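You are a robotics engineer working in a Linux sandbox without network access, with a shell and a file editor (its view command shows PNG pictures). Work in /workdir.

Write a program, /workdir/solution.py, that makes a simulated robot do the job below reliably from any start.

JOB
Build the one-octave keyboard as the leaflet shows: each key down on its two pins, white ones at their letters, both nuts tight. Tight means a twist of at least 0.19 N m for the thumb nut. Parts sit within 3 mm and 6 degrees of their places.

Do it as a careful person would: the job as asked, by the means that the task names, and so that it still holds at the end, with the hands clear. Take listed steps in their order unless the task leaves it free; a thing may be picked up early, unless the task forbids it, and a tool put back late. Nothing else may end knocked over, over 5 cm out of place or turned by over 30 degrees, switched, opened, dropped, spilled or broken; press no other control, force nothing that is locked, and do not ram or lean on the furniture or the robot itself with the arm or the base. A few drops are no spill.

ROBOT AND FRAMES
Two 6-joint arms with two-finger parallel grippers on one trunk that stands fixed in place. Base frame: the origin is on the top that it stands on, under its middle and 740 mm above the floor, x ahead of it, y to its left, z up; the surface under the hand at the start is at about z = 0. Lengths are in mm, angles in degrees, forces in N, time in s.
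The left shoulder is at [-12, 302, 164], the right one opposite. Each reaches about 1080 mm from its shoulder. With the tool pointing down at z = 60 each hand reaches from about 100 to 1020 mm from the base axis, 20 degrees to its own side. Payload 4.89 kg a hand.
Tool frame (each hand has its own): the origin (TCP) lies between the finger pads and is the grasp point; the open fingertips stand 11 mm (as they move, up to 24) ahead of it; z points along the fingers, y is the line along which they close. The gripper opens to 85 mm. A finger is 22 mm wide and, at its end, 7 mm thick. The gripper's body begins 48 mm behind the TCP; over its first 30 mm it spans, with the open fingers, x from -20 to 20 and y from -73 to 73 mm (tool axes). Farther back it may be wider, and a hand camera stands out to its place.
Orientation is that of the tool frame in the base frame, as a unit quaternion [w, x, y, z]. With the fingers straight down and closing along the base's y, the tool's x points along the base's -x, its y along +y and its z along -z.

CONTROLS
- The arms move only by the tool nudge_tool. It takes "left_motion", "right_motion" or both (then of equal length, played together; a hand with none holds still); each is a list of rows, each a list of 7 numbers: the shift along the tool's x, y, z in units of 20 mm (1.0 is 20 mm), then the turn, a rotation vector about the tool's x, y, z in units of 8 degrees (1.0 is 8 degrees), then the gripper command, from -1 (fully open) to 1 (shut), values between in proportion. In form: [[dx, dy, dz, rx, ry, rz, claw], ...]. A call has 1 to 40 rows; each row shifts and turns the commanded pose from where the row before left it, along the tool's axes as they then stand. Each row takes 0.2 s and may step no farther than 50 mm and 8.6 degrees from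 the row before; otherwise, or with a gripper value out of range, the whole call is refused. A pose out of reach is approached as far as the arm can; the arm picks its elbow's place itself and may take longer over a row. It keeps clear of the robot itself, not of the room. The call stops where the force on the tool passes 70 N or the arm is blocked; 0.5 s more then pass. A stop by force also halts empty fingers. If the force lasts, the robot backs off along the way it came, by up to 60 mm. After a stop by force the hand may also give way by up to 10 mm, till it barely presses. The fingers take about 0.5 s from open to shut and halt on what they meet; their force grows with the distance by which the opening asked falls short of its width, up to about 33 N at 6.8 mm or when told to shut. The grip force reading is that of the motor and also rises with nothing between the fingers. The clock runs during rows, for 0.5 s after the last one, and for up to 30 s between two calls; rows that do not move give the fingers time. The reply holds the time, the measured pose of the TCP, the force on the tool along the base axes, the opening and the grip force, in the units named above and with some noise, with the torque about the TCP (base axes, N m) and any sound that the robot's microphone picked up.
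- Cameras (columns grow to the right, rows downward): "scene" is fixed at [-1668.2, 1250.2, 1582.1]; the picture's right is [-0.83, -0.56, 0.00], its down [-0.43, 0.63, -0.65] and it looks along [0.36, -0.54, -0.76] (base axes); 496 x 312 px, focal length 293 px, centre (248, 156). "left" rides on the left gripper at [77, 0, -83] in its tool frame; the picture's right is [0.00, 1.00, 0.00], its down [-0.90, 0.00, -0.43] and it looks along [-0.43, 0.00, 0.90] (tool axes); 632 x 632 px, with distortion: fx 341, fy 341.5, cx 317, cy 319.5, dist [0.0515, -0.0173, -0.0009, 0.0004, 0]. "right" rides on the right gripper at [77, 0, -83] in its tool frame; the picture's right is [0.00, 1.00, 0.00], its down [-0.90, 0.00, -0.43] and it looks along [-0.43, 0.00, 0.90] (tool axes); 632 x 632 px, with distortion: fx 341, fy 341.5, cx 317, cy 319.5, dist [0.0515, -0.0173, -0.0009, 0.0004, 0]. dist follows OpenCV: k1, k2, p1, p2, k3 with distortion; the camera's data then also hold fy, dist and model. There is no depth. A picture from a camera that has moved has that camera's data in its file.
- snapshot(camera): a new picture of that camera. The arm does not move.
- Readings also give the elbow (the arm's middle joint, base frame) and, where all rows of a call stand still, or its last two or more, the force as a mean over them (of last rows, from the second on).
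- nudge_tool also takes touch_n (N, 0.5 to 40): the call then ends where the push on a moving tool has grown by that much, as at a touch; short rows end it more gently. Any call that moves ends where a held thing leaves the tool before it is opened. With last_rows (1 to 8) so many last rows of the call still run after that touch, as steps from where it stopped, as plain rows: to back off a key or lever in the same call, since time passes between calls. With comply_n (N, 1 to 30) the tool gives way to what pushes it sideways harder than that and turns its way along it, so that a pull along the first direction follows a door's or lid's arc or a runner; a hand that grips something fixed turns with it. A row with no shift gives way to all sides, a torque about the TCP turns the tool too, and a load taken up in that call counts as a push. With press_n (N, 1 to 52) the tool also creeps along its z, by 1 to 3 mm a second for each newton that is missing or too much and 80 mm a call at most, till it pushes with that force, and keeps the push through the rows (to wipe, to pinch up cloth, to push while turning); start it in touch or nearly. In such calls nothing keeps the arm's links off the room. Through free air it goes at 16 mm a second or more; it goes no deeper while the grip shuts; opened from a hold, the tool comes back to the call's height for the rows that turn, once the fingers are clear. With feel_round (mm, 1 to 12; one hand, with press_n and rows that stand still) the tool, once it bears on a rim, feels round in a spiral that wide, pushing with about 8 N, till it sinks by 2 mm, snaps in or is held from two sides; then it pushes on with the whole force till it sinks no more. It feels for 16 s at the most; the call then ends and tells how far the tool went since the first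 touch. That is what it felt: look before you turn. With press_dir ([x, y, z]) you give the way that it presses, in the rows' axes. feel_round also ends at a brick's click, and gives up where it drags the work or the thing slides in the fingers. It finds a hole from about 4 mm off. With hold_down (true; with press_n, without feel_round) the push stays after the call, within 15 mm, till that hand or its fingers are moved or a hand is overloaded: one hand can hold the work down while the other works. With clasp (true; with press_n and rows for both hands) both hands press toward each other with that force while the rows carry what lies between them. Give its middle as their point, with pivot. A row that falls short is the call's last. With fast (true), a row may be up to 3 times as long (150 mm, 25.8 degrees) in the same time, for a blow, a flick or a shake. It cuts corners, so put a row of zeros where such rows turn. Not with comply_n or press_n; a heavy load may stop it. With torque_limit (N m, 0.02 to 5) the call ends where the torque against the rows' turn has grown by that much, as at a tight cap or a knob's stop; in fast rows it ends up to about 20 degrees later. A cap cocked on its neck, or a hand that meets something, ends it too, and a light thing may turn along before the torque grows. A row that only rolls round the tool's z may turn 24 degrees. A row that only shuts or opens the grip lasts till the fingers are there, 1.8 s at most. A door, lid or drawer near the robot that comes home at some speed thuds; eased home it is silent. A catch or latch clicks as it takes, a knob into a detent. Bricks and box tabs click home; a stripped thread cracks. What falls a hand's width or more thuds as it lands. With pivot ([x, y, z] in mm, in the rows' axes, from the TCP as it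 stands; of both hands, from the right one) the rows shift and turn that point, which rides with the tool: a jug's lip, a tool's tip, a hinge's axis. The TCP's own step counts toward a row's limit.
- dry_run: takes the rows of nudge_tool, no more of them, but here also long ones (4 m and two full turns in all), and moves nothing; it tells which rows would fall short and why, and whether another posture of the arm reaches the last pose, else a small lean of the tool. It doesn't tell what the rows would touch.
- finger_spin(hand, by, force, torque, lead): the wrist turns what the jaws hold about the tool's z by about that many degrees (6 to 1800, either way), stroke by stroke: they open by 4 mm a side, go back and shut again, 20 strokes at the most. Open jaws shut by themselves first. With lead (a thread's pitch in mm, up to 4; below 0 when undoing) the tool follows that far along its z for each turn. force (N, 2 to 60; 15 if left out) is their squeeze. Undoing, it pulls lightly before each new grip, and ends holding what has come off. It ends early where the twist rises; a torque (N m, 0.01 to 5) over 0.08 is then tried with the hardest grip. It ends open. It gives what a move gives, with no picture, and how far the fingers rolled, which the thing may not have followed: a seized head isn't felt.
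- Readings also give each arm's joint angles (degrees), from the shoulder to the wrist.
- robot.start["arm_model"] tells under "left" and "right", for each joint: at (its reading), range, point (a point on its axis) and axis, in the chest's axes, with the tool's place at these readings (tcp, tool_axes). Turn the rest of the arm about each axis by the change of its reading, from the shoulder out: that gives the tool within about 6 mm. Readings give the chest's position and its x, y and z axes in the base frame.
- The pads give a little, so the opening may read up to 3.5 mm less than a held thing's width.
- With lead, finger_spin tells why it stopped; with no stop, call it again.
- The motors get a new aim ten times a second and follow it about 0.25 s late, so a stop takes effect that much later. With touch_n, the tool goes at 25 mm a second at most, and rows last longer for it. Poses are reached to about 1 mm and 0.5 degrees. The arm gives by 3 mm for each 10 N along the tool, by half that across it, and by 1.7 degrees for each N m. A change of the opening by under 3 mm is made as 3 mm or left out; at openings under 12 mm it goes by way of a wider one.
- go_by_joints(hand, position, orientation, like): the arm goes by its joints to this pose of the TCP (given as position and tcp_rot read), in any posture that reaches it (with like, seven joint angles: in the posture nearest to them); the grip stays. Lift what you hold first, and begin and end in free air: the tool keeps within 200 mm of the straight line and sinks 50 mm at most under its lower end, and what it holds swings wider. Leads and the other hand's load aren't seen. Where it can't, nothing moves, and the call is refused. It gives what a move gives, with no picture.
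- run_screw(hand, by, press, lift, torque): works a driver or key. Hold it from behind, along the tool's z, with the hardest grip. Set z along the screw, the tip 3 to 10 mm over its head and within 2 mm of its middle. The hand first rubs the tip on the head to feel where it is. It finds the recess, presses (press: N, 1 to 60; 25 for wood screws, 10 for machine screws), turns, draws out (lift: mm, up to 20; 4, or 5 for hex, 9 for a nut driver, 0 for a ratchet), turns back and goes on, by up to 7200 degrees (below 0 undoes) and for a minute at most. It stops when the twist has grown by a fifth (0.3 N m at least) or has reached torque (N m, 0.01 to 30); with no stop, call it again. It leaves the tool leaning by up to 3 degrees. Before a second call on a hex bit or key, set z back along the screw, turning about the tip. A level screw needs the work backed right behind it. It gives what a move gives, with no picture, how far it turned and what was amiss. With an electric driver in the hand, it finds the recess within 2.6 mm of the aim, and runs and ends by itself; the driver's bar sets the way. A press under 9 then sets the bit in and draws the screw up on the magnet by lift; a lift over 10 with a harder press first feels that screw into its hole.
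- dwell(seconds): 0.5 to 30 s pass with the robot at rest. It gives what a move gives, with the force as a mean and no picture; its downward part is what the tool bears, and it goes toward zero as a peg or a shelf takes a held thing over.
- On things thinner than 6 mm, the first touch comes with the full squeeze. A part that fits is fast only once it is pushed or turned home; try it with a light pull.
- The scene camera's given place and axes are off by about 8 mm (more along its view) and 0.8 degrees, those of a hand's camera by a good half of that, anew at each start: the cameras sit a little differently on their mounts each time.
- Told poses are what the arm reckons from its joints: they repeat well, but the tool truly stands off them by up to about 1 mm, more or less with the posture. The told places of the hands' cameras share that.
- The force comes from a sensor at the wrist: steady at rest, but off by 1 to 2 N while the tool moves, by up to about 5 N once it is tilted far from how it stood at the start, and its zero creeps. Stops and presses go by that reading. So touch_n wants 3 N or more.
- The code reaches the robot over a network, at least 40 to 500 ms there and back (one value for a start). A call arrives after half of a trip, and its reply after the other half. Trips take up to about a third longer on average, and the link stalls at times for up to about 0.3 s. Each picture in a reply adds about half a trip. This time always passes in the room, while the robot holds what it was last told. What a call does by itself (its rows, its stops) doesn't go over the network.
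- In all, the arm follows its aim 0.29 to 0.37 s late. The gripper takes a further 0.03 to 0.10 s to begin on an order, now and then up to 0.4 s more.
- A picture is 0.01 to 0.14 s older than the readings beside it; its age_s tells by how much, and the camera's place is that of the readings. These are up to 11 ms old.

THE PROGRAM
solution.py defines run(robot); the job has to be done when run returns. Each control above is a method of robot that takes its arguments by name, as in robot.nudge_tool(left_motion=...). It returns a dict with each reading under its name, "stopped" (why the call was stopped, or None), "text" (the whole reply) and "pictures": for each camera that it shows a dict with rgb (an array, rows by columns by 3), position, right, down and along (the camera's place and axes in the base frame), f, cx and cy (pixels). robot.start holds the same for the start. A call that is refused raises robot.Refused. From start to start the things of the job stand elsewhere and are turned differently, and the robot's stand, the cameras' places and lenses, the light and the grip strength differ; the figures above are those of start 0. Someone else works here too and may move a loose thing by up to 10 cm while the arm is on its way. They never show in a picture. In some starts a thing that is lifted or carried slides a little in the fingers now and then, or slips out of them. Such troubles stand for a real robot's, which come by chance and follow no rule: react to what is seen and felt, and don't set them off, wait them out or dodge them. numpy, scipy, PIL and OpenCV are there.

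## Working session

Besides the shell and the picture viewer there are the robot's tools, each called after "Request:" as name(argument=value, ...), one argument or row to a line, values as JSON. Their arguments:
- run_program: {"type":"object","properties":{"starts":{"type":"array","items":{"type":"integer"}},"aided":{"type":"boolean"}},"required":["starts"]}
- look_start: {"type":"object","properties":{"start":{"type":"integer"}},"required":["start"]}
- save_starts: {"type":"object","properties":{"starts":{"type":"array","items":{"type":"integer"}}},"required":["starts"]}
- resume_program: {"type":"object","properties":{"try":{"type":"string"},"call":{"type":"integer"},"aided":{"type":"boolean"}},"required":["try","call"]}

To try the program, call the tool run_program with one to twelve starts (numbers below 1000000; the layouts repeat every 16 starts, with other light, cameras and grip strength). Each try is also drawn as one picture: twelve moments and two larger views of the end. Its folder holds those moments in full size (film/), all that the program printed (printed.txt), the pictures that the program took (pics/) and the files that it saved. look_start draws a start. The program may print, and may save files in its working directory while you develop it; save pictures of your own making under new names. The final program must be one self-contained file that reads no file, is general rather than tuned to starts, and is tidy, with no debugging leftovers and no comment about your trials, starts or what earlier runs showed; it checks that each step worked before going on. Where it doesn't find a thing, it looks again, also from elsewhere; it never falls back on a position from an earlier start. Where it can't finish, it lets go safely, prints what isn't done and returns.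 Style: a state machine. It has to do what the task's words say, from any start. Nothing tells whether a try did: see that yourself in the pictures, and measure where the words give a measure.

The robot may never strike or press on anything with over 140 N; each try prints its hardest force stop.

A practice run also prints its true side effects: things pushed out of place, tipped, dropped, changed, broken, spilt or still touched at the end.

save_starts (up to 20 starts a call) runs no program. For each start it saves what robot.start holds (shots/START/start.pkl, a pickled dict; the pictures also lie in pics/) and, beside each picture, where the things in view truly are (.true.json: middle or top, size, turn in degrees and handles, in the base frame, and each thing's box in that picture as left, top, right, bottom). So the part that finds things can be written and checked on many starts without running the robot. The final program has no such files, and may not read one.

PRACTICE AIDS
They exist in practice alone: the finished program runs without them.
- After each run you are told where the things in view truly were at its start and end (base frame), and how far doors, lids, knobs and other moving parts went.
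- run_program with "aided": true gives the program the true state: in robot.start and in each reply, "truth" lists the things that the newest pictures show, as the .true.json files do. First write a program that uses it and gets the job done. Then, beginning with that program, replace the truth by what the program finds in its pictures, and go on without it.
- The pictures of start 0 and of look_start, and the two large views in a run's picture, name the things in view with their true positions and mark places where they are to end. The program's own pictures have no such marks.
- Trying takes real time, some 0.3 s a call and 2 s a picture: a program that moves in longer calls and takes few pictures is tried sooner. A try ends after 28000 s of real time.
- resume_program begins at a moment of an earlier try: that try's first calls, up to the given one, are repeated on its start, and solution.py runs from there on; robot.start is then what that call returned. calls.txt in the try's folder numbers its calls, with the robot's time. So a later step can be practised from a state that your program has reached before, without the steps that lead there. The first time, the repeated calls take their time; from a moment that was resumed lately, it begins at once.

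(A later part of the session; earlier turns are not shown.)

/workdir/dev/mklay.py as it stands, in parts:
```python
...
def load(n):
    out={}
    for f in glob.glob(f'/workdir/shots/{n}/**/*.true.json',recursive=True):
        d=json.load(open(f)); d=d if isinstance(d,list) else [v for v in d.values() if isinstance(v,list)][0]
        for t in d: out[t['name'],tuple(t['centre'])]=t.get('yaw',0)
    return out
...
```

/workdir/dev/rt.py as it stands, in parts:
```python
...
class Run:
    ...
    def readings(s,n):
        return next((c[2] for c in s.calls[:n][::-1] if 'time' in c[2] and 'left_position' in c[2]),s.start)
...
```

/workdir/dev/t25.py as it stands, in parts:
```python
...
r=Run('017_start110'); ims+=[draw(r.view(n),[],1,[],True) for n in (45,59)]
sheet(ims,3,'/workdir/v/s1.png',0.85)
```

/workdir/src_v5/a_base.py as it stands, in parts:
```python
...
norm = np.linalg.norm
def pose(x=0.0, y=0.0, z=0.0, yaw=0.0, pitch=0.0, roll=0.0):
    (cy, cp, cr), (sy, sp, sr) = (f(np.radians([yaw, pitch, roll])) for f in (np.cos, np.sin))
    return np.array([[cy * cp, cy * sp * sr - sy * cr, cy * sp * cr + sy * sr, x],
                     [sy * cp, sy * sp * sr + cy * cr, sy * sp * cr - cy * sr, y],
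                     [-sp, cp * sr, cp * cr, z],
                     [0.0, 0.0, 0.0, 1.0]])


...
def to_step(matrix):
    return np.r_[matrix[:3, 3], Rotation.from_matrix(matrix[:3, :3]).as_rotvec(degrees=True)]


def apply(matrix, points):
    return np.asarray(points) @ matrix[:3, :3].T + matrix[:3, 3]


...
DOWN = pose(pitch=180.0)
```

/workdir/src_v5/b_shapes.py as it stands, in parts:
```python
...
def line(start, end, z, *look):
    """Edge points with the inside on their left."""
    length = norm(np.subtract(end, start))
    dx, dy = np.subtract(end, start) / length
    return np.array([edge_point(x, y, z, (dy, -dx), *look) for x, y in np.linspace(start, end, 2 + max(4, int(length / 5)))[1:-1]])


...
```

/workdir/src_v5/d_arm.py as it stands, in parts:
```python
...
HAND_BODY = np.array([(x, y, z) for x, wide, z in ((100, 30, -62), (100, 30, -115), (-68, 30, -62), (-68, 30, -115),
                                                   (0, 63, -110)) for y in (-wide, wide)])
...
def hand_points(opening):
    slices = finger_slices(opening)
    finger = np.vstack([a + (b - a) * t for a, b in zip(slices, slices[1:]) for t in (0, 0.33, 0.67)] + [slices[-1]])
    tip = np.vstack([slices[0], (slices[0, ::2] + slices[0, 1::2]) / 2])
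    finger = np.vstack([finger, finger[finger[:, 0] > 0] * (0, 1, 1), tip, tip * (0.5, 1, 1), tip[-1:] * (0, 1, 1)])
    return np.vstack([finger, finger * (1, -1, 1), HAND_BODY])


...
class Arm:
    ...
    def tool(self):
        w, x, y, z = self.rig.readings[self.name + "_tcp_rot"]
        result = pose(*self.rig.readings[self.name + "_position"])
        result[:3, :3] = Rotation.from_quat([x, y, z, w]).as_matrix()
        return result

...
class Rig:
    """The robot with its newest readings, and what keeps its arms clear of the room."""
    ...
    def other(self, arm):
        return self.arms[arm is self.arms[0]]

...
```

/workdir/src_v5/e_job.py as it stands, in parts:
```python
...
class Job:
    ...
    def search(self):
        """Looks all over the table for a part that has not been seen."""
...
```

```bash
cd /workdir; cat > dev/t28.py <<'EOF'
exec(open('/workdir/dev/ds.py').read())
import collections
D=pickle.load(open('/workdir/runs/018_start0/dry.pkl','rb')); r=Run('018_start0')
class R: start={**r.start,**r.readings(3)}
rig=Rig(R); arms={a.name:a for a in rig.arms}
def skel(arm,tool):
    wrist = apply(tool, (0, 0, -242)); out = (wrist - arm.base)[:2]
    if norm(out) < 135: return None
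    heading = np.arctan2(out[1], out[0]) + arm.side * np.arcsin(134 / norm(out))
    radial, up = np.array([np.cos(heading), np.sin(heading), 0]), np.array([0, 0, 1.0])
    inward = arm.side * np.array([radial[1], -radial[0], 0])
    ahead = arm.side * np.cross(inward, tool[:3, 2]); sing=norm(ahead); ahead/=sing
    fe = wrist - 100 * ahead - 127 * inward
    reach = np.array([radial, up]) @ (fe - arm.base); span = norm(reach)
    if not 35<span<817: return None
    rise = np.arctan2(reach[1], reach[0]) + np.arccos((425 ** 2 + span ** 2 - 392 ** 2) / (2 * 425 * span))
    elbow = arm.base + 425 * (np.cos(rise) * radial + np.sin(rise) * up)
    return dict(base=arm.base,inward=inward,elbow=elbow,fe=fe,wrist=wrist,ahead=ahead,span=span,out=norm(out),sing=sing,tool=tool,rise=np.degrees(rise),heading=np.degrees(heading),
      roll=np.degrees(np.arctan2(np.cross(ahead, tool[:3, 0]) @ tool[:3, 2], -ahead @ tool[:3, 0])))
S=[]
for h,n,P,text in D:
    m=re.search(r'short: row ([\d, ]+) \(row \d+: (.*?); short by (\S+) mm',text)
    if 'short' in text and not m: print(text)
    S.append((h,n,P,int(m[1].split(',')[0])-1 if m else None,m[2] if m else 'ok',float(m[3]) if m else 0))
if __name__=='__main__':
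    print(collections.Counter((s[4],s[3] is not None and s[3]<s[1]) for s in S))
    print(np.percentile([s[5] for s in S if s[3] is not None and s[3]>=s[1]],[5,25,50,75,95]))
    print(r.start['arm_model']['left'])
EOF
python3 dev/t28.py
```

```text
Counter({("the arm would meet the robot's body", False): 296, ('the arm would meet the other arm', False): 214, ('ok', False): 147, ('joint 6 at its end (1 is at the shoulder)', False): 25, ('the arm would meet the other arm', True): 11, ("the arm can't take that pose from this posture", False): 3, ("the arm would meet the robot's body", True): 3, ('joint 3 at its end (1 is at the shoulder)', False): 1})
[ 3.  5.  7.  9. 12.]
{'at': [31.43, 24.4, 0.0, 62.74, 87.19, 89.99, 31.42], 'range': [[-170.0, 170.0], [-95.0, 112.0], [0.0, 0.0], [2.0, 164.0], [-66.0, 273.0], [-170.0, 170.0], [-175.0, 175.0]], 'point': [[60.0, 420.0, 0.0], [-12.0, 302.2, 0.0], [-12.0, 302.2, 0.0], [206.2, 322.5, 387.1], [540.3, 118.3, 406.6], [474.0, 10.0, 406.6], [559.4, -42.2, 306.7]], 'axis': [[0.0, 0.0, -1.0], [0.5214, 0.8533, 0.0], [0.0, 0.0, 0.0], [0.5214, 0.8533, 0.0], [-0.5214, -0.8533, 0.0], [0.8533, -0.5214, 0.0008], [-0.0006, 0.0005, 1.0]], 'slides': [False, False, False, False, False, False, False], 'tcp': [559.5, -42.3, 164.6], 'tool_axes': [[-1.0, 0.0001, -0.0006], [0.0001, 1.0, -0.0005], [0.0006, -0.0005, -1.0]]}
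```

```bash
cd /workdir; cat > dev/t29.py <<'EOF'
__name__='x'
exec(open('/workdir/dev/t28.py').read())
up=np.array([0,0,1.])
def caps(k):
    b,i=k['base'],k['inward']
    return dict(col=(b-164*up,b-90*up,75),hub=(b-60*up,b+15*up,62),hous=(b,b+150*i,62),upper=(b+138*i,k['elbow']+138*i,56),elb=(k['elbow']+150*i,k['elbow'],62),
       fore=(k['elbow']+7*i,k['fe']+7*i,42),w1=(k['fe']-15*i,k['fe']+127*i,42),w2=(k['fe']+127*i-15*k['ahead'],k['wrist'],42),w3=(apply(k['tool'],(0,0,-257)),apply(k['tool'],(0,0,-110)),42))
def seg(P,a,b):
    d=b-a; t=np.clip((P-a)@d/(d@d),0,1); return norm(P-a-t[:,None]*d,axis=1)
PK={h:caps(skel(a,rig.other(a).tool if 0 else a.tool)) for h,a in arms.items()}
HP=hand_points(34); nb=len(HAND_BODY)
def feats(h,T):
    k=skel(arms[h],T)
    if k is None: return None
    c=caps(k); o=PK['left' if h=='right' else 'right']; P=apply(T,HP)
    mov=dict(fing=(P[:-nb],0),cam=(P[-nb:-6],0),back=(P[-6:-2],0),**{n:(np.linspace(c[n][0],c[n][1],12),c[n][2]) for n in ('upper','elb','fore','w1','w2','w3')})
    obs={**{'own_'+n:c[n] for n in ('col','hub','hous','upper','fore')},**{'oth_'+n:o[n] for n in o if n!='w2'},'mast':(np.array([-60,0,0.]),np.array([-60,0,900.]),65)}
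    f={}
    for m,(p,r) in mov.items():
        for n,(a,b,q) in obs.items():
            if n.startswith('own') and (m in('upper','elb') or (m=='fore' and n in('own_upper','own_fore')) or (m[0]=='w' and n=='own_fore')): continue
            f[m,n]=seg(p,a,b).min()-r-q
    return f,k
OKS=[];BAD=[]
for h,n,P,bad,why,by in S:
    for j in range(len(P) if bad is None else bad):
        if j<n or j%3==0 or j==(bad or 0)-1:
            f=feats(h,P[j])
            if f: OKS.append(f)
    if bad is not None and bad>=n and 'meet' in why:
        d=P[bad][:3,3]-P[bad-1][:3,3]; T=pose(*-d/norm(d)*min(by,norm(d)))@P[bad]; f=feats(h,T)
        if f: BAD.append((*f,why,h))
keys=list(OKS[0][0]); A=np.array([[f[k] for k in keys] for f,_ in OKS]); B=np.array([[f[k] for k in keys] for f,*_ in BAD])
pickle.dump((keys,OKS,BAD),open('/tmp/f.pkl','wb'))
lo=A.min(0)
for i,k in enumerate(keys):
    sel=(B-np.minimum(lo,30)).argmin(1)==i
    if sel.sum(): print(k,'ok min',np.sort(A[:,i])[[0,3,10]].round(),'bad n',sel.sum(),np.percentile(B[sel,i],[0,25,50,75,90,100]).round(),collections.Counter(b[2][-8:] for b,s in zip(BAD,sel) if s).most_common())
for n in ('span','out','sing','rise'): print(n,np.sort([k[n] for _,k in OKS])[[0,5,20,-1]])
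for h,n,P,bad,why,by in S:
    if bad is not None and 'meet' not in why:
        k=skel(arms[h],P[bad]); print(why[:12],k and [round(k[n],1) for n in ('span','out','roll','sing')],end='; ')
EOF
python3 dev/t29.py
```

```text
('fing', 'own_col') ok min [10. 13. 19.] bad n 2 [10. 11. 12. 12. 13. 13.] [("t's body", 2)]
('fing', 'own_hub') ok min [22. 25. 36.] bad n 5 [21. 22. 24. 27. 31. 33.] [("t's body", 5)]
('fing', 'own_hous') ok min [-0. 12. 19.] bad n 35 [-0. 19. 23. 24. 26. 27.] [("t's body", 35)]
('fing', 'own_fore') ok min [64. 64. 65.] bad n 1 [78. 78. 78. 78. 78. 78.] [("t's body", 1)]
('fing', 'oth_col') ok min [10. 30. 55.] bad n 1 [7. 7. 7. 7. 7. 7.] [("t's body", 1)]
('fing', 'oth_hub') ok min [24. 32. 50.] bad n 3 [24. 24. 25. 28. 30. 31.] [('ther arm', 3)]
('fing', 'oth_hous') ok min [ 6. 10. 13.] bad n 40 [ 1. 11. 15. 22. 26. 44.] [('ther arm', 38), ("t's body", 2)]
('fing', 'oth_upper') ok min [-15.  -9.  -4.] bad n 9 [-17. -10.  -7.  -5.   2.   5.] [('ther arm', 9)]
('fing', 'mast') ok min [-50. -39. -32.] bad n 31 [-52. -11.  13.  28.  37.  41.] [("t's body", 31)]
('cam', 'own_col') ok min [15. 23. 42.] bad n 1 [19. 19. 19. 19. 19. 19.] [("t's body", 1)]
('cam', 'own_hub') ok min [ 4. 14. 35.] bad n 2 [ 2.  6. 11. 16. 19. 21.] [("t's body", 2)]
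('cam', 'own_hous') ok min [-11.  -0.   6.] bad n 2 [-11. -11. -11. -11. -11. -11.] [("t's body", 2)]
('cam', 'own_upper') ok min [ 0.  8. 17.] bad n 8 [ 6.  9. 12. 16. 19. 23.] [("t's body", 8)]
('cam', 'own_fore') ok min [11. 15. 21.] bad n 6 [11. 16. 39. 48. 53. 57.] [("t's body", 6)]
('cam', 'oth_col') ok min [21. 33. 56.] bad n 3 [21. 24. 27. 35. 39. 42.] [('ther arm', 3)]
('cam', 'oth_hub') ok min [24. 33. 54.] bad n 1 [24. 24. 24. 24. 24. 24.] [('ther arm', 1)]
('cam', 'oth_hous') ok min [-14.  -8.  -5.] bad n 26 [-17.  -7.   2.   7.  18.  26.] [('ther arm', 23), ("t's body", 3)]
('cam', 'oth_upper') ok min [-20. -11.  -3.] bad n 4 [-22. -20. -18. -15. -12. -10.] [('ther arm', 4)]
('cam', 'mast') ok min [-49. -41. -34.] bad n 23 [-49. -23. -19.  -6.   9.  37.] [("t's body", 23)]
('back', 'own_col') ok min [25. 31. 45.] bad n 4 [25. 27. 28. 29. 31. 33.] [("t's body", 4)]
('back', 'own_hub') ok min [28. 34. 48.] bad n 1 [33. 33. 33. 33. 33. 33.] [("t's body", 1)]
('back', 'own_hous') ok min [ 5. 10. 17.] bad n 7 [ 5.  9.  9. 13. 16. 16.] [("t's body", 7)]
('back', 'own_upper') ok min [11. 17. 24.] bad n 1 [16. 16. 16. 16. 16. 16.] [("t's body", 1)]
('back', 'own_fore') ok min [28. 28. 30.] bad n 12 [ 28.  48.  57.  69.  70. 100.] [("t's body", 10), ('ther arm', 2)]
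('back', 'oth_hub') ok min [11. 41. 56.] bad n 1 [8. 8. 8. 8. 8. 8.] [('ther arm', 1)]
('back', 'oth_hous') ok min [-10.  -9.  -4.] bad n 24 [-11.  -7.  -3.   2.   9.  14.] [('ther arm', 24)]
('back', 'oth_upper') ok min [-9. -5.  4.] bad n 3 [-9. -9. -9. -6. -5. -4.] [('ther arm', 3)]
('back', 'mast') ok min [-59. -54. -37.] bad n 15 [-54. -33.  -5.   6.   8.   9.] [("t's body", 15)]
('upper', 'mast') ok min [-25. -15. -11.] bad n 5 [-25.  -9.  -7.  -6.   1.   6.] [("t's body", 5)]
('elb', 'mast') ok min [-42. -32. -28.] bad n 6 [-32. -31. -28. -26. -25. -24.] [("t's body", 6)]
('w1', 'own_col') ok min [38. 54. 66.] bad n 2 [38. 39. 40. 42. 42. 43.] [("t's body", 2)]
('w1', 'own_hub') ok min [34. 36. 37.] bad n 27 [36. 37. 38. 38. 40. 50.] [("t's body", 27)]
('w1', 'oth_hous') ok min [10. 26. 30.] bad n 7 [10. 23. 25. 25. 29. 35.] [('ther arm', 7)]
('w1', 'oth_upper') ok min [-7. -1. 13.] bad n 1 [-9. -9. -9. -9. -9. -9.] [('ther arm', 1)]
('w1', 'oth_elb') ok min [30. 32. 40.] bad n 4 [32. 32. 34. 38. 39. 40.] [('ther arm', 4)]
('w1', 'mast') ok min [-63. -47. -41.] bad n 12 [-50. -29. -25. -19.  -9.   7.] [("t's body", 11), ('ther arm', 1)]
('w2', 'own_hous') ok min [27. 31. 33.] bad n 16 [27. 30. 33. 34. 45. 62.] [("t's body", 16)]
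('w2', 'own_upper') ok min [21. 25. 27.] bad n 61 [23. 27. 29. 29. 30. 98.] [("t's body", 61)]
('w2', 'oth_hous') ok min [ 8. 11. 22.] bad n 13 [ 8. 17. 25. 35. 35. 37.] [('ther arm', 13)]
('w2', 'oth_upper') ok min [-8. -5.  5.] bad n 4 [-10. -10.  -9.  -4.   4.  10.] [('ther arm', 4)]
('w2', 'oth_elb') ok min [30. 32. 35.] bad n 12 [29. 33. 35. 37. 41. 45.] [('ther arm', 12)]
('w2', 'mast') ok min [-88. -72. -59.] bad n 1 [-88. -88. -88. -88. -88. -88.] [("t's body", 1)]
('w3', 'own_hous') ok min [31. 38. 49.] bad n 1 [33. 33. 33. 33. 33. 33.] [("t's body", 1)]
('w3', 'oth_hous') ok min [ 6.  8. 10.] bad n 42 [ 4. 11. 14. 19. 26. 82.] [('ther arm', 40), ("t's body", 2)]
('w3', 'oth_upper') ok min [-5.  3. 15.] bad n 6 [-7.  4. 16. 18. 32. 45.] [('ther arm', 5), ("t's body", 1)]
('w3', 'oth_elb') ok min [32. 33. 39.] bad n 16 [31. 33. 35. 42. 51. 53.] [('ther arm', 16)]
('w3', 'mast') ok min [-81. -72. -48.] bad n 3 [-83. -80. -78. -76. -75. -75.] [("t's body", 3)]
span [144.96 149.43 151.1  813.98]
out [136.07 139.73 152.82 879.19]
sing [0.67 0.67 0.67 1.  ]
rise [ 20.72  26.07  28.37 167.55]
joint 6 at i [np.float64(309.0), np.float64(261.3), np.float64(-177.0), np.float64(1.0)]; joint 6 at i [np.float64(406.4), np.float64(480.2), np.float64(176.9), np.float64(1.0)]; joint 6 at i [np.float64(557.0), np.float64(553.0), np.float64(-177.4), np.float64(1.0)]; the arm can' None; joint 6 at i [np.float64(240.8), np.float64(351.8), np.float64(-176.9), np.float64(1.0)]; joint 6 at i None; joint 6 at i [np.float64(222.8), np.float64(334.2), np.float64(177.6), np.float64(1.0)]; joint 6 at i [np.float64(694.8), np.float64(654.4), np.float64(177.3), np.float64(1.0)]; joint 6 at i [np.float64(713.0), np.float64(704.4), np.float64(-177.1), np.float64(1.0)]; joint 6 at i [np.float64(394.2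), np.float64(369.8), np.float64(-177.9), np.float64(1.0)]; joint 6 at i [np.float64(154.4), np.float64(157.3), np.float64(177.8), np.float64(1.0)]; joint 6 at i [np.float64(268.6), np.float64(269.6), np.float64(176.7), np.float64(1.0)]; the arm can' None; joint 3 at i None; the arm can' None; joint 6 at i [np.float64(275.6), np.float64(311.1), np.float64(177.9), np.float64(1.0)]; joint 6 at i None; joint 6 at i [np.float64(381.4), np.float64(351.5), np.float64(-176.5), np.float64(1.0)]; joint 6 at i [np.float64(190.5), np.float64(279.5), np.float64(178.2), np.float64(1.0)]; joint 6 at i [np.float64(217.9), np.float64(212.5), np.float64(-177.6), np.float64(1.0)]; joint 6 at i [np.float64(415.6), np.float64(497.9), np.float64(176.7), np.float64(1.0)]; joint 6 at i [np.float64(512.5), np.float64(618.9), np.float64(177.3), np.float64(1.0)]; joint 6 at i [np.float64(231.8), np.float64(234.7), np.float64(-177.0), np.float64(1.0)]; joint 6 at i [np.float64(243.4), np.float64(346.6), np.float64(-177.6), np.float64(1.0)]; joint 6 at i [np.float64(490.8), np.float64(472.1), np.float64(-176.8), np.float64(1.0)]; joint 6 at i [np.float64(392.8), np.float64(347.6), np.float64(-176.9), np.float64(1.0)]; joint 6 at i [np.float64(231.7), np.float64(334.5), np.float64(177.0), np.float64(1.0)]; joint 6 at i [np.float64(209.8), np.float64(185.1), np.float64(-177.4), np.float64(1.0)]; joint 6 at i [np.float64(623.5), np.float64(667.5), np.float64(-176.7), np.float64(1.0)]; 
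```

```bash
cd /workdir; cat > dev/t30.py <<'EOF'
__name__='x'
exec(open('/workdir/dev/t28.py').read())
keys,OKS,BAD=pickle.load(open('/tmp/f.pkl','rb')); HP=hand_points(34)
im=np.full((700,1600,3),255,np.uint8)
def pts(k):
    T=k['tool']; P=np.c_[apply(T,HP),np.zeros(len(HP))]; i=k['inward']; b=k['base']
    L=[(b+138*i,k['elbow']+138*i,50),(k['elbow']+150*i,k['elbow'],58),(k['elbow'],k['fe'],42),(k['fe'],k['fe']+127*i,42),(k['fe']+127*i,k['wrist'],42),(apply(T,(0,0,-257)),apply(T,(0,0,-110)),42)]
    return np.vstack([P]+[np.c_[np.linspace(a,c,12),np.full(12,r)] for a,c,r in L])
P=np.vstack([pts(k) for _,k in OKS]); P=P[(abs(P[:,1])<260)&(P[:,0]<260)]
for j,(z0,z1) in enumerate([(0,30),(30,60),(60,110),(110,200),(200,300),(300,420),(420,540),(540,700)]):
    t=np.full((350,400,3),255,np.uint8)
    for x,y,z,r in P[(P[:,2]>=z0)&(P[:,2]<z1)]: cv2.circle(t,(int(200-y),int(175-x)),int(max(r,2)),(120,200,120),-1)
    for g in range(-150,200,50): cv2.line(t,(200+g,0),(200+g,350),(0,0,0) if g==0 else (190,190,190)); cv2.line(t,(0,175+g),(400,175+g),(0,0,0) if g==0 else (190,190,190))
    cv2.putText(t,f'{z0}-{z1}',(5,20),0,.6,(0,0,255),2); im[j//4*350:j//4*350+350,j%4*400:j%4*400+400]=t
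cv2.imwrite('v/s1.png',im)
s=cv2.imread('start0/pics/000_scene.png'); cv2.imwrite('v/s2.png',cv2.resize(s[60:220,170:400],None,fx=4,fy=4,interpolation=cv2.INTER_CUBIC))
EOF
python3 dev/t30.py
```

```text
(no output)
```

View /workdir/v/s1.png

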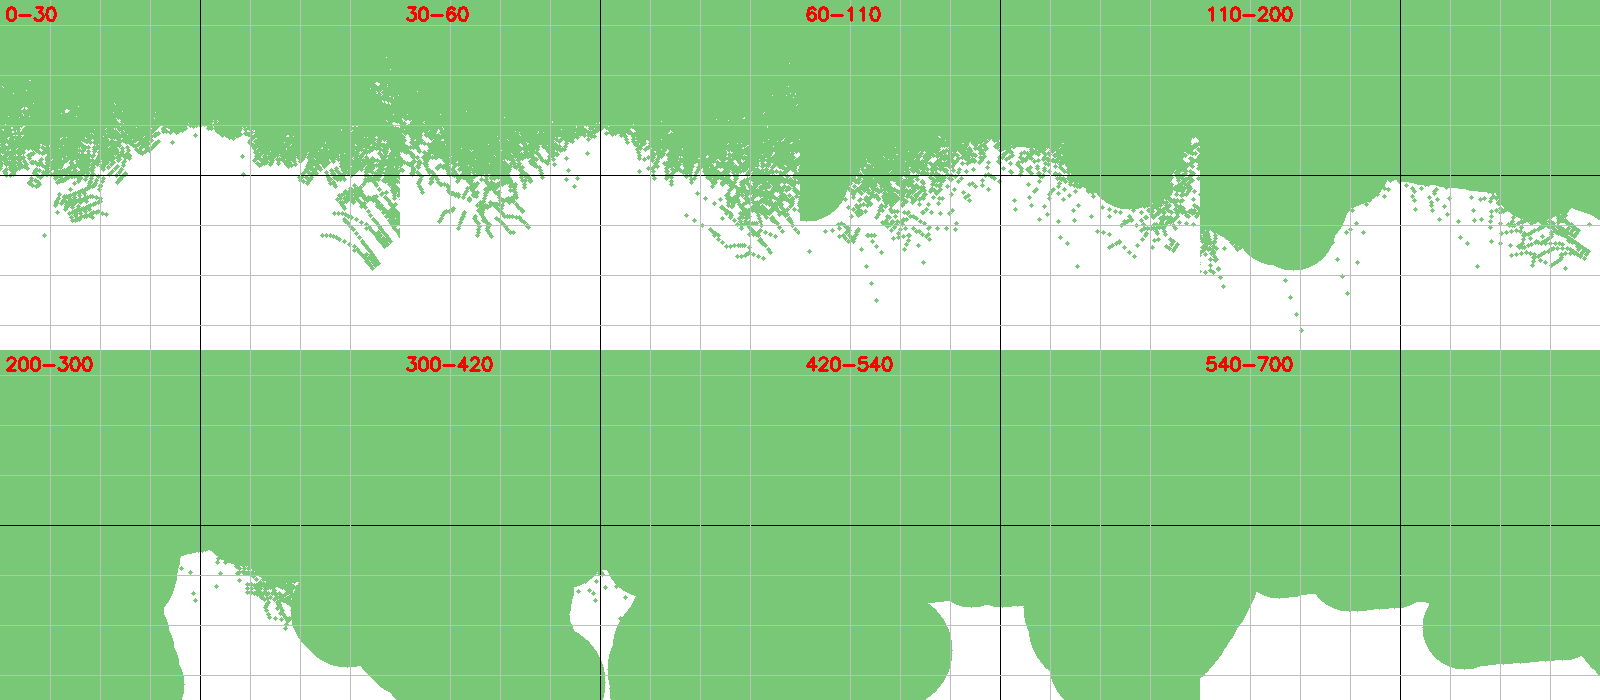

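View /workdir/v/s2.png

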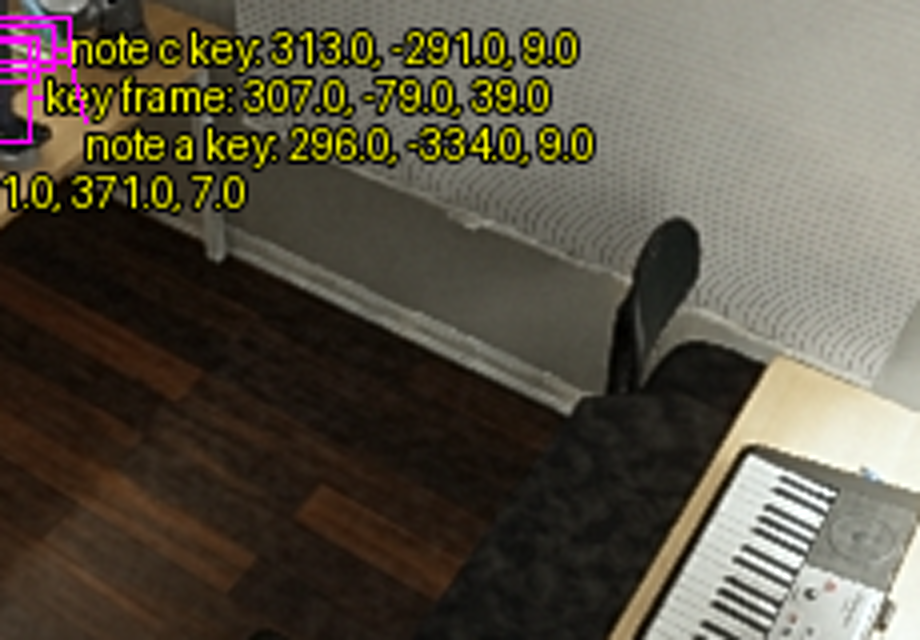

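```bash
cd /workdir; ls runs/018_start0/film | head -20; python3 -c "
import cv2,pickle,numpy as np
s=pickle.load(open('shots/0/start.pkl','rb'))['pictures']['scene']['rgb'][...,::-1]
cv2.imwrite('v/s2.png',cv2.resize(np.ascontiguousarray(s[20:130,90:240]),None,fx=6,fy=6,interpolation=cv2.INTER_CUBIC))"
```

```text
00_0s.png
01_10s.png
02_15s.png
03_25s.png
04_30s.png
05_41s.png
06_46s.png
07_56s.png
08_61s.png
09_73s.png
10_78s.png
11_84s.png
```

View /workdir/v/s2.png

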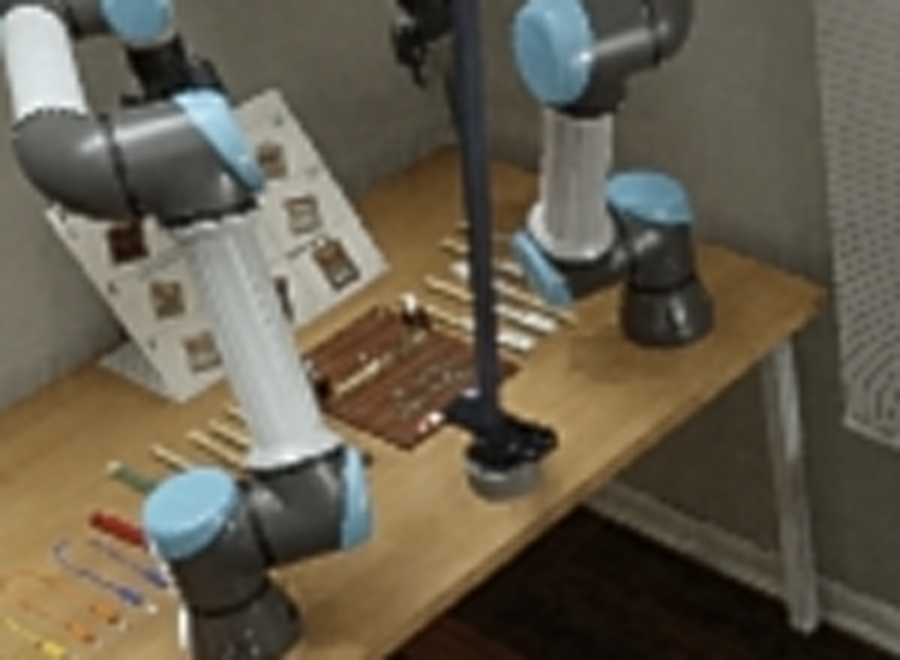

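```bash
cd /workdir; cat > dev/t31.py <<'EOF'
__name__='x'
exec(open('/workdir/dev/t28.py').read())
from scipy.optimize import least_squares
keys,OKS,BAD=pickle.load(open('/tmp/f.pkl','rb')); HP=hand_points(34)[::2]; HP=np.vstack([HP,HAND_BODY]); up=np.array([0,0,1.])
rng=np.random.default_rng(0)
OK=[k for f,k in OKS if min(f.values())<25]; OK=[OK[i] for i in rng.permutation(len(OK))[:700]]; BD=[b[1] for b in BAD]
K=OK+BD; side=np.array([np.sign(k['base'][1]) for k in K]); PK={1:skel(arms['right'],arms['right'].tool),-1:skel(arms['left'],arms['left'].tool)}
st=lambda K:{n:np.array([k[n] for k in K]) for n in ('base','inward','elbow','fe','wrist','ahead','tool')}
M=st(K); O=st([PK[s] for s in side]); H=np.array([apply(k['tool'],HP) for k in K])
P0=dict(col=72,colh=90,hub=62,hous=62,hl=150,upper=48,elb=62,el=150,e0=0,fore=42,w1=50,w1e=15,w2=50,w2e=15,w3=45,fx=-5,fz=40,fr=35,px=-30,px2=-130,pr=20)
def caps(k,p):
    b,i=k['base'],k['inward']; z=k['tool'][:,:3,2]
    return [(b-164*up,b-p['colh']*up,p['col']),(b-60*up,b+15*up,p['hub']),(b,b+p['hl']*i,p['hous']),(b+138*i,k['elbow']+138*i,p['upper']),(k['elbow']+p['el']*i,k['elbow']+p['e0']*i,p['elb']),
       (k['elbow']+7*i,k['fe']+7*i,p['fore']),(k['fe']-p['w1e']*i,k['fe']+127*i,p['w1']),(k['fe']+127*i-p['w2e']*k['ahead'],k['wrist'],p['w2']),(k['wrist'],k['wrist']+130*z,p['w3'])]
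def seg(P,c):
    a,b,r=c; a=np.broadcast_to(a,(len(P),3))[:,None]; d=np.broadcast_to(b,(len(P),3))[:,None]-a
    t=np.clip(((P-a)*d).sum(2)/(d*d).sum(2),0,1); return (norm(P-a-t[...,None]*d,axis=2)).min(1)-r
def gap(p):
    c,o=caps(M,p),caps(O,p); o=o+[(np.array([0,0,0.]),np.array([p['fx'],0,p['fz']]),p['fr']),(np.array([p['px'],0,100.]),np.array([p['px2'],0,700.]),p['pr'])]
    g=[seg(H,x)+5 for x in c[:4]+o]
    for j,(a,b,r) in enumerate(c):
        if j<3: continue
        P=np.linspace(a,b,7).transpose(1,0,2); g+=[seg(P,x)-r for x in o+(c[:4] if j>5 else [])]
    return np.min(g,0)
def res(x):
    g=gap(dict(zip(P0,x)))-20; return np.r_[g[:len(OK)].clip(max=0),g[len(OK):],.3*(x-x0)]
x0=np.array([*P0.values()],float); r=least_squares(res,x0,loss='soft_l1',f_scale=5,diff_step=.01,max_nfev=14)
p=dict(zip(P0,r.x.round())); print({k:int(v) for k,v in p.items()}); g=gap(p); print('ok',np.percentile(g[:len(OK)],[0,1,5,10]).round(),'bad',np.percentile(g[len(OK):],[0,10,25,50,75,90,95,99]).round())
for k,v in zip(BD,g[len(OK):]):
    if v>40: print(int(v),int(k['base'][1]),to_step(k['tool']@DOWN).round(),int(k['span']))
EOF
time python3 dev/t31.py
```

```text
{'col': 72, 'colh': 90, 'hub': 68, 'hous': 61, 'hl': 132, 'upper': 29, 'elb': 62, 'el': 154, 'e0': 0, 'fore': 42, 'w1': 54, 'w1e': 0, 'w2': 55, 'w2e': 13, 'w3': 48, 'fx': 20, 'fz': 23, 'fr': 24, 'px': -17, 'px2': -156, 'pr': 4}
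ok [ 1.  8. 14. 17.] bad [-5. 13. 17. 21. 26. 34. 39. 52.]
41 -420 [96. 24. 27.  0. -0. 91.] 341
50 -420 [252.  33. 320. -23. -44. -51.] 625
47 419 [ 53.  86.  27. -18.   1. 175.] 227
42 419 [ 260. -127.  320.    0.  -36.    1.] 548
41 -420 [ 110. -340.  320.  -17.   -2. -163.] 412
41 419 [ 203. -231.  230.    6.   11.  -57.] 684
51 419 [ 156. -181.  230.   -0.   48.    0.] 630
43 -420 [ 259. -394.  130.    0.   -0.   66.] 213
55 -420 [ 29.   9. 230.  40. -36.  90.] 212
40 419 [  72. -126.  130.    4.   24.  -20.] 525
41 419 [103. -60. 230.   7. -23.  32.] 517
53 419 [ 252. -352.  130.  -33.   40.   73.] 548
48 -420 [ 87. -52.  27.  -6.  11.  60.] 318
40 419 [98. 15. 27.  0. -0. 76.] 302
43 -420 [ 21. -20. 230.  -9.  23.  44.] 483
48 419 [ 198. -222.  230.    0.   -0.   84.] 623
50 -420 [143. -63. 320. -27. -43. -60.] 571
52 -420 [ 55. -83.  27.  -3.  12.  32.] 269
42 -420 [ 75.  60.  27.   0.  -0. 150.] 376
43 -420 [ 72. 122. 230.   0.  -0.  58.] 525
53 -420 [182. 199. 230.  -3.  12.  28.] 638
49 -420 [ 94.  49.  27.  34. -24. 106.] 227
44 419 [103. -11.  27.   6. -11.  61.] 374
40 -420 [ 175. -222.  230.   37.  -22.  115.] 316
60 -420 [219. 215. 130.  -7.  23.  35.] 666
real	1m49.902s
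user	1m37.210s
sys	0m13.421s
```

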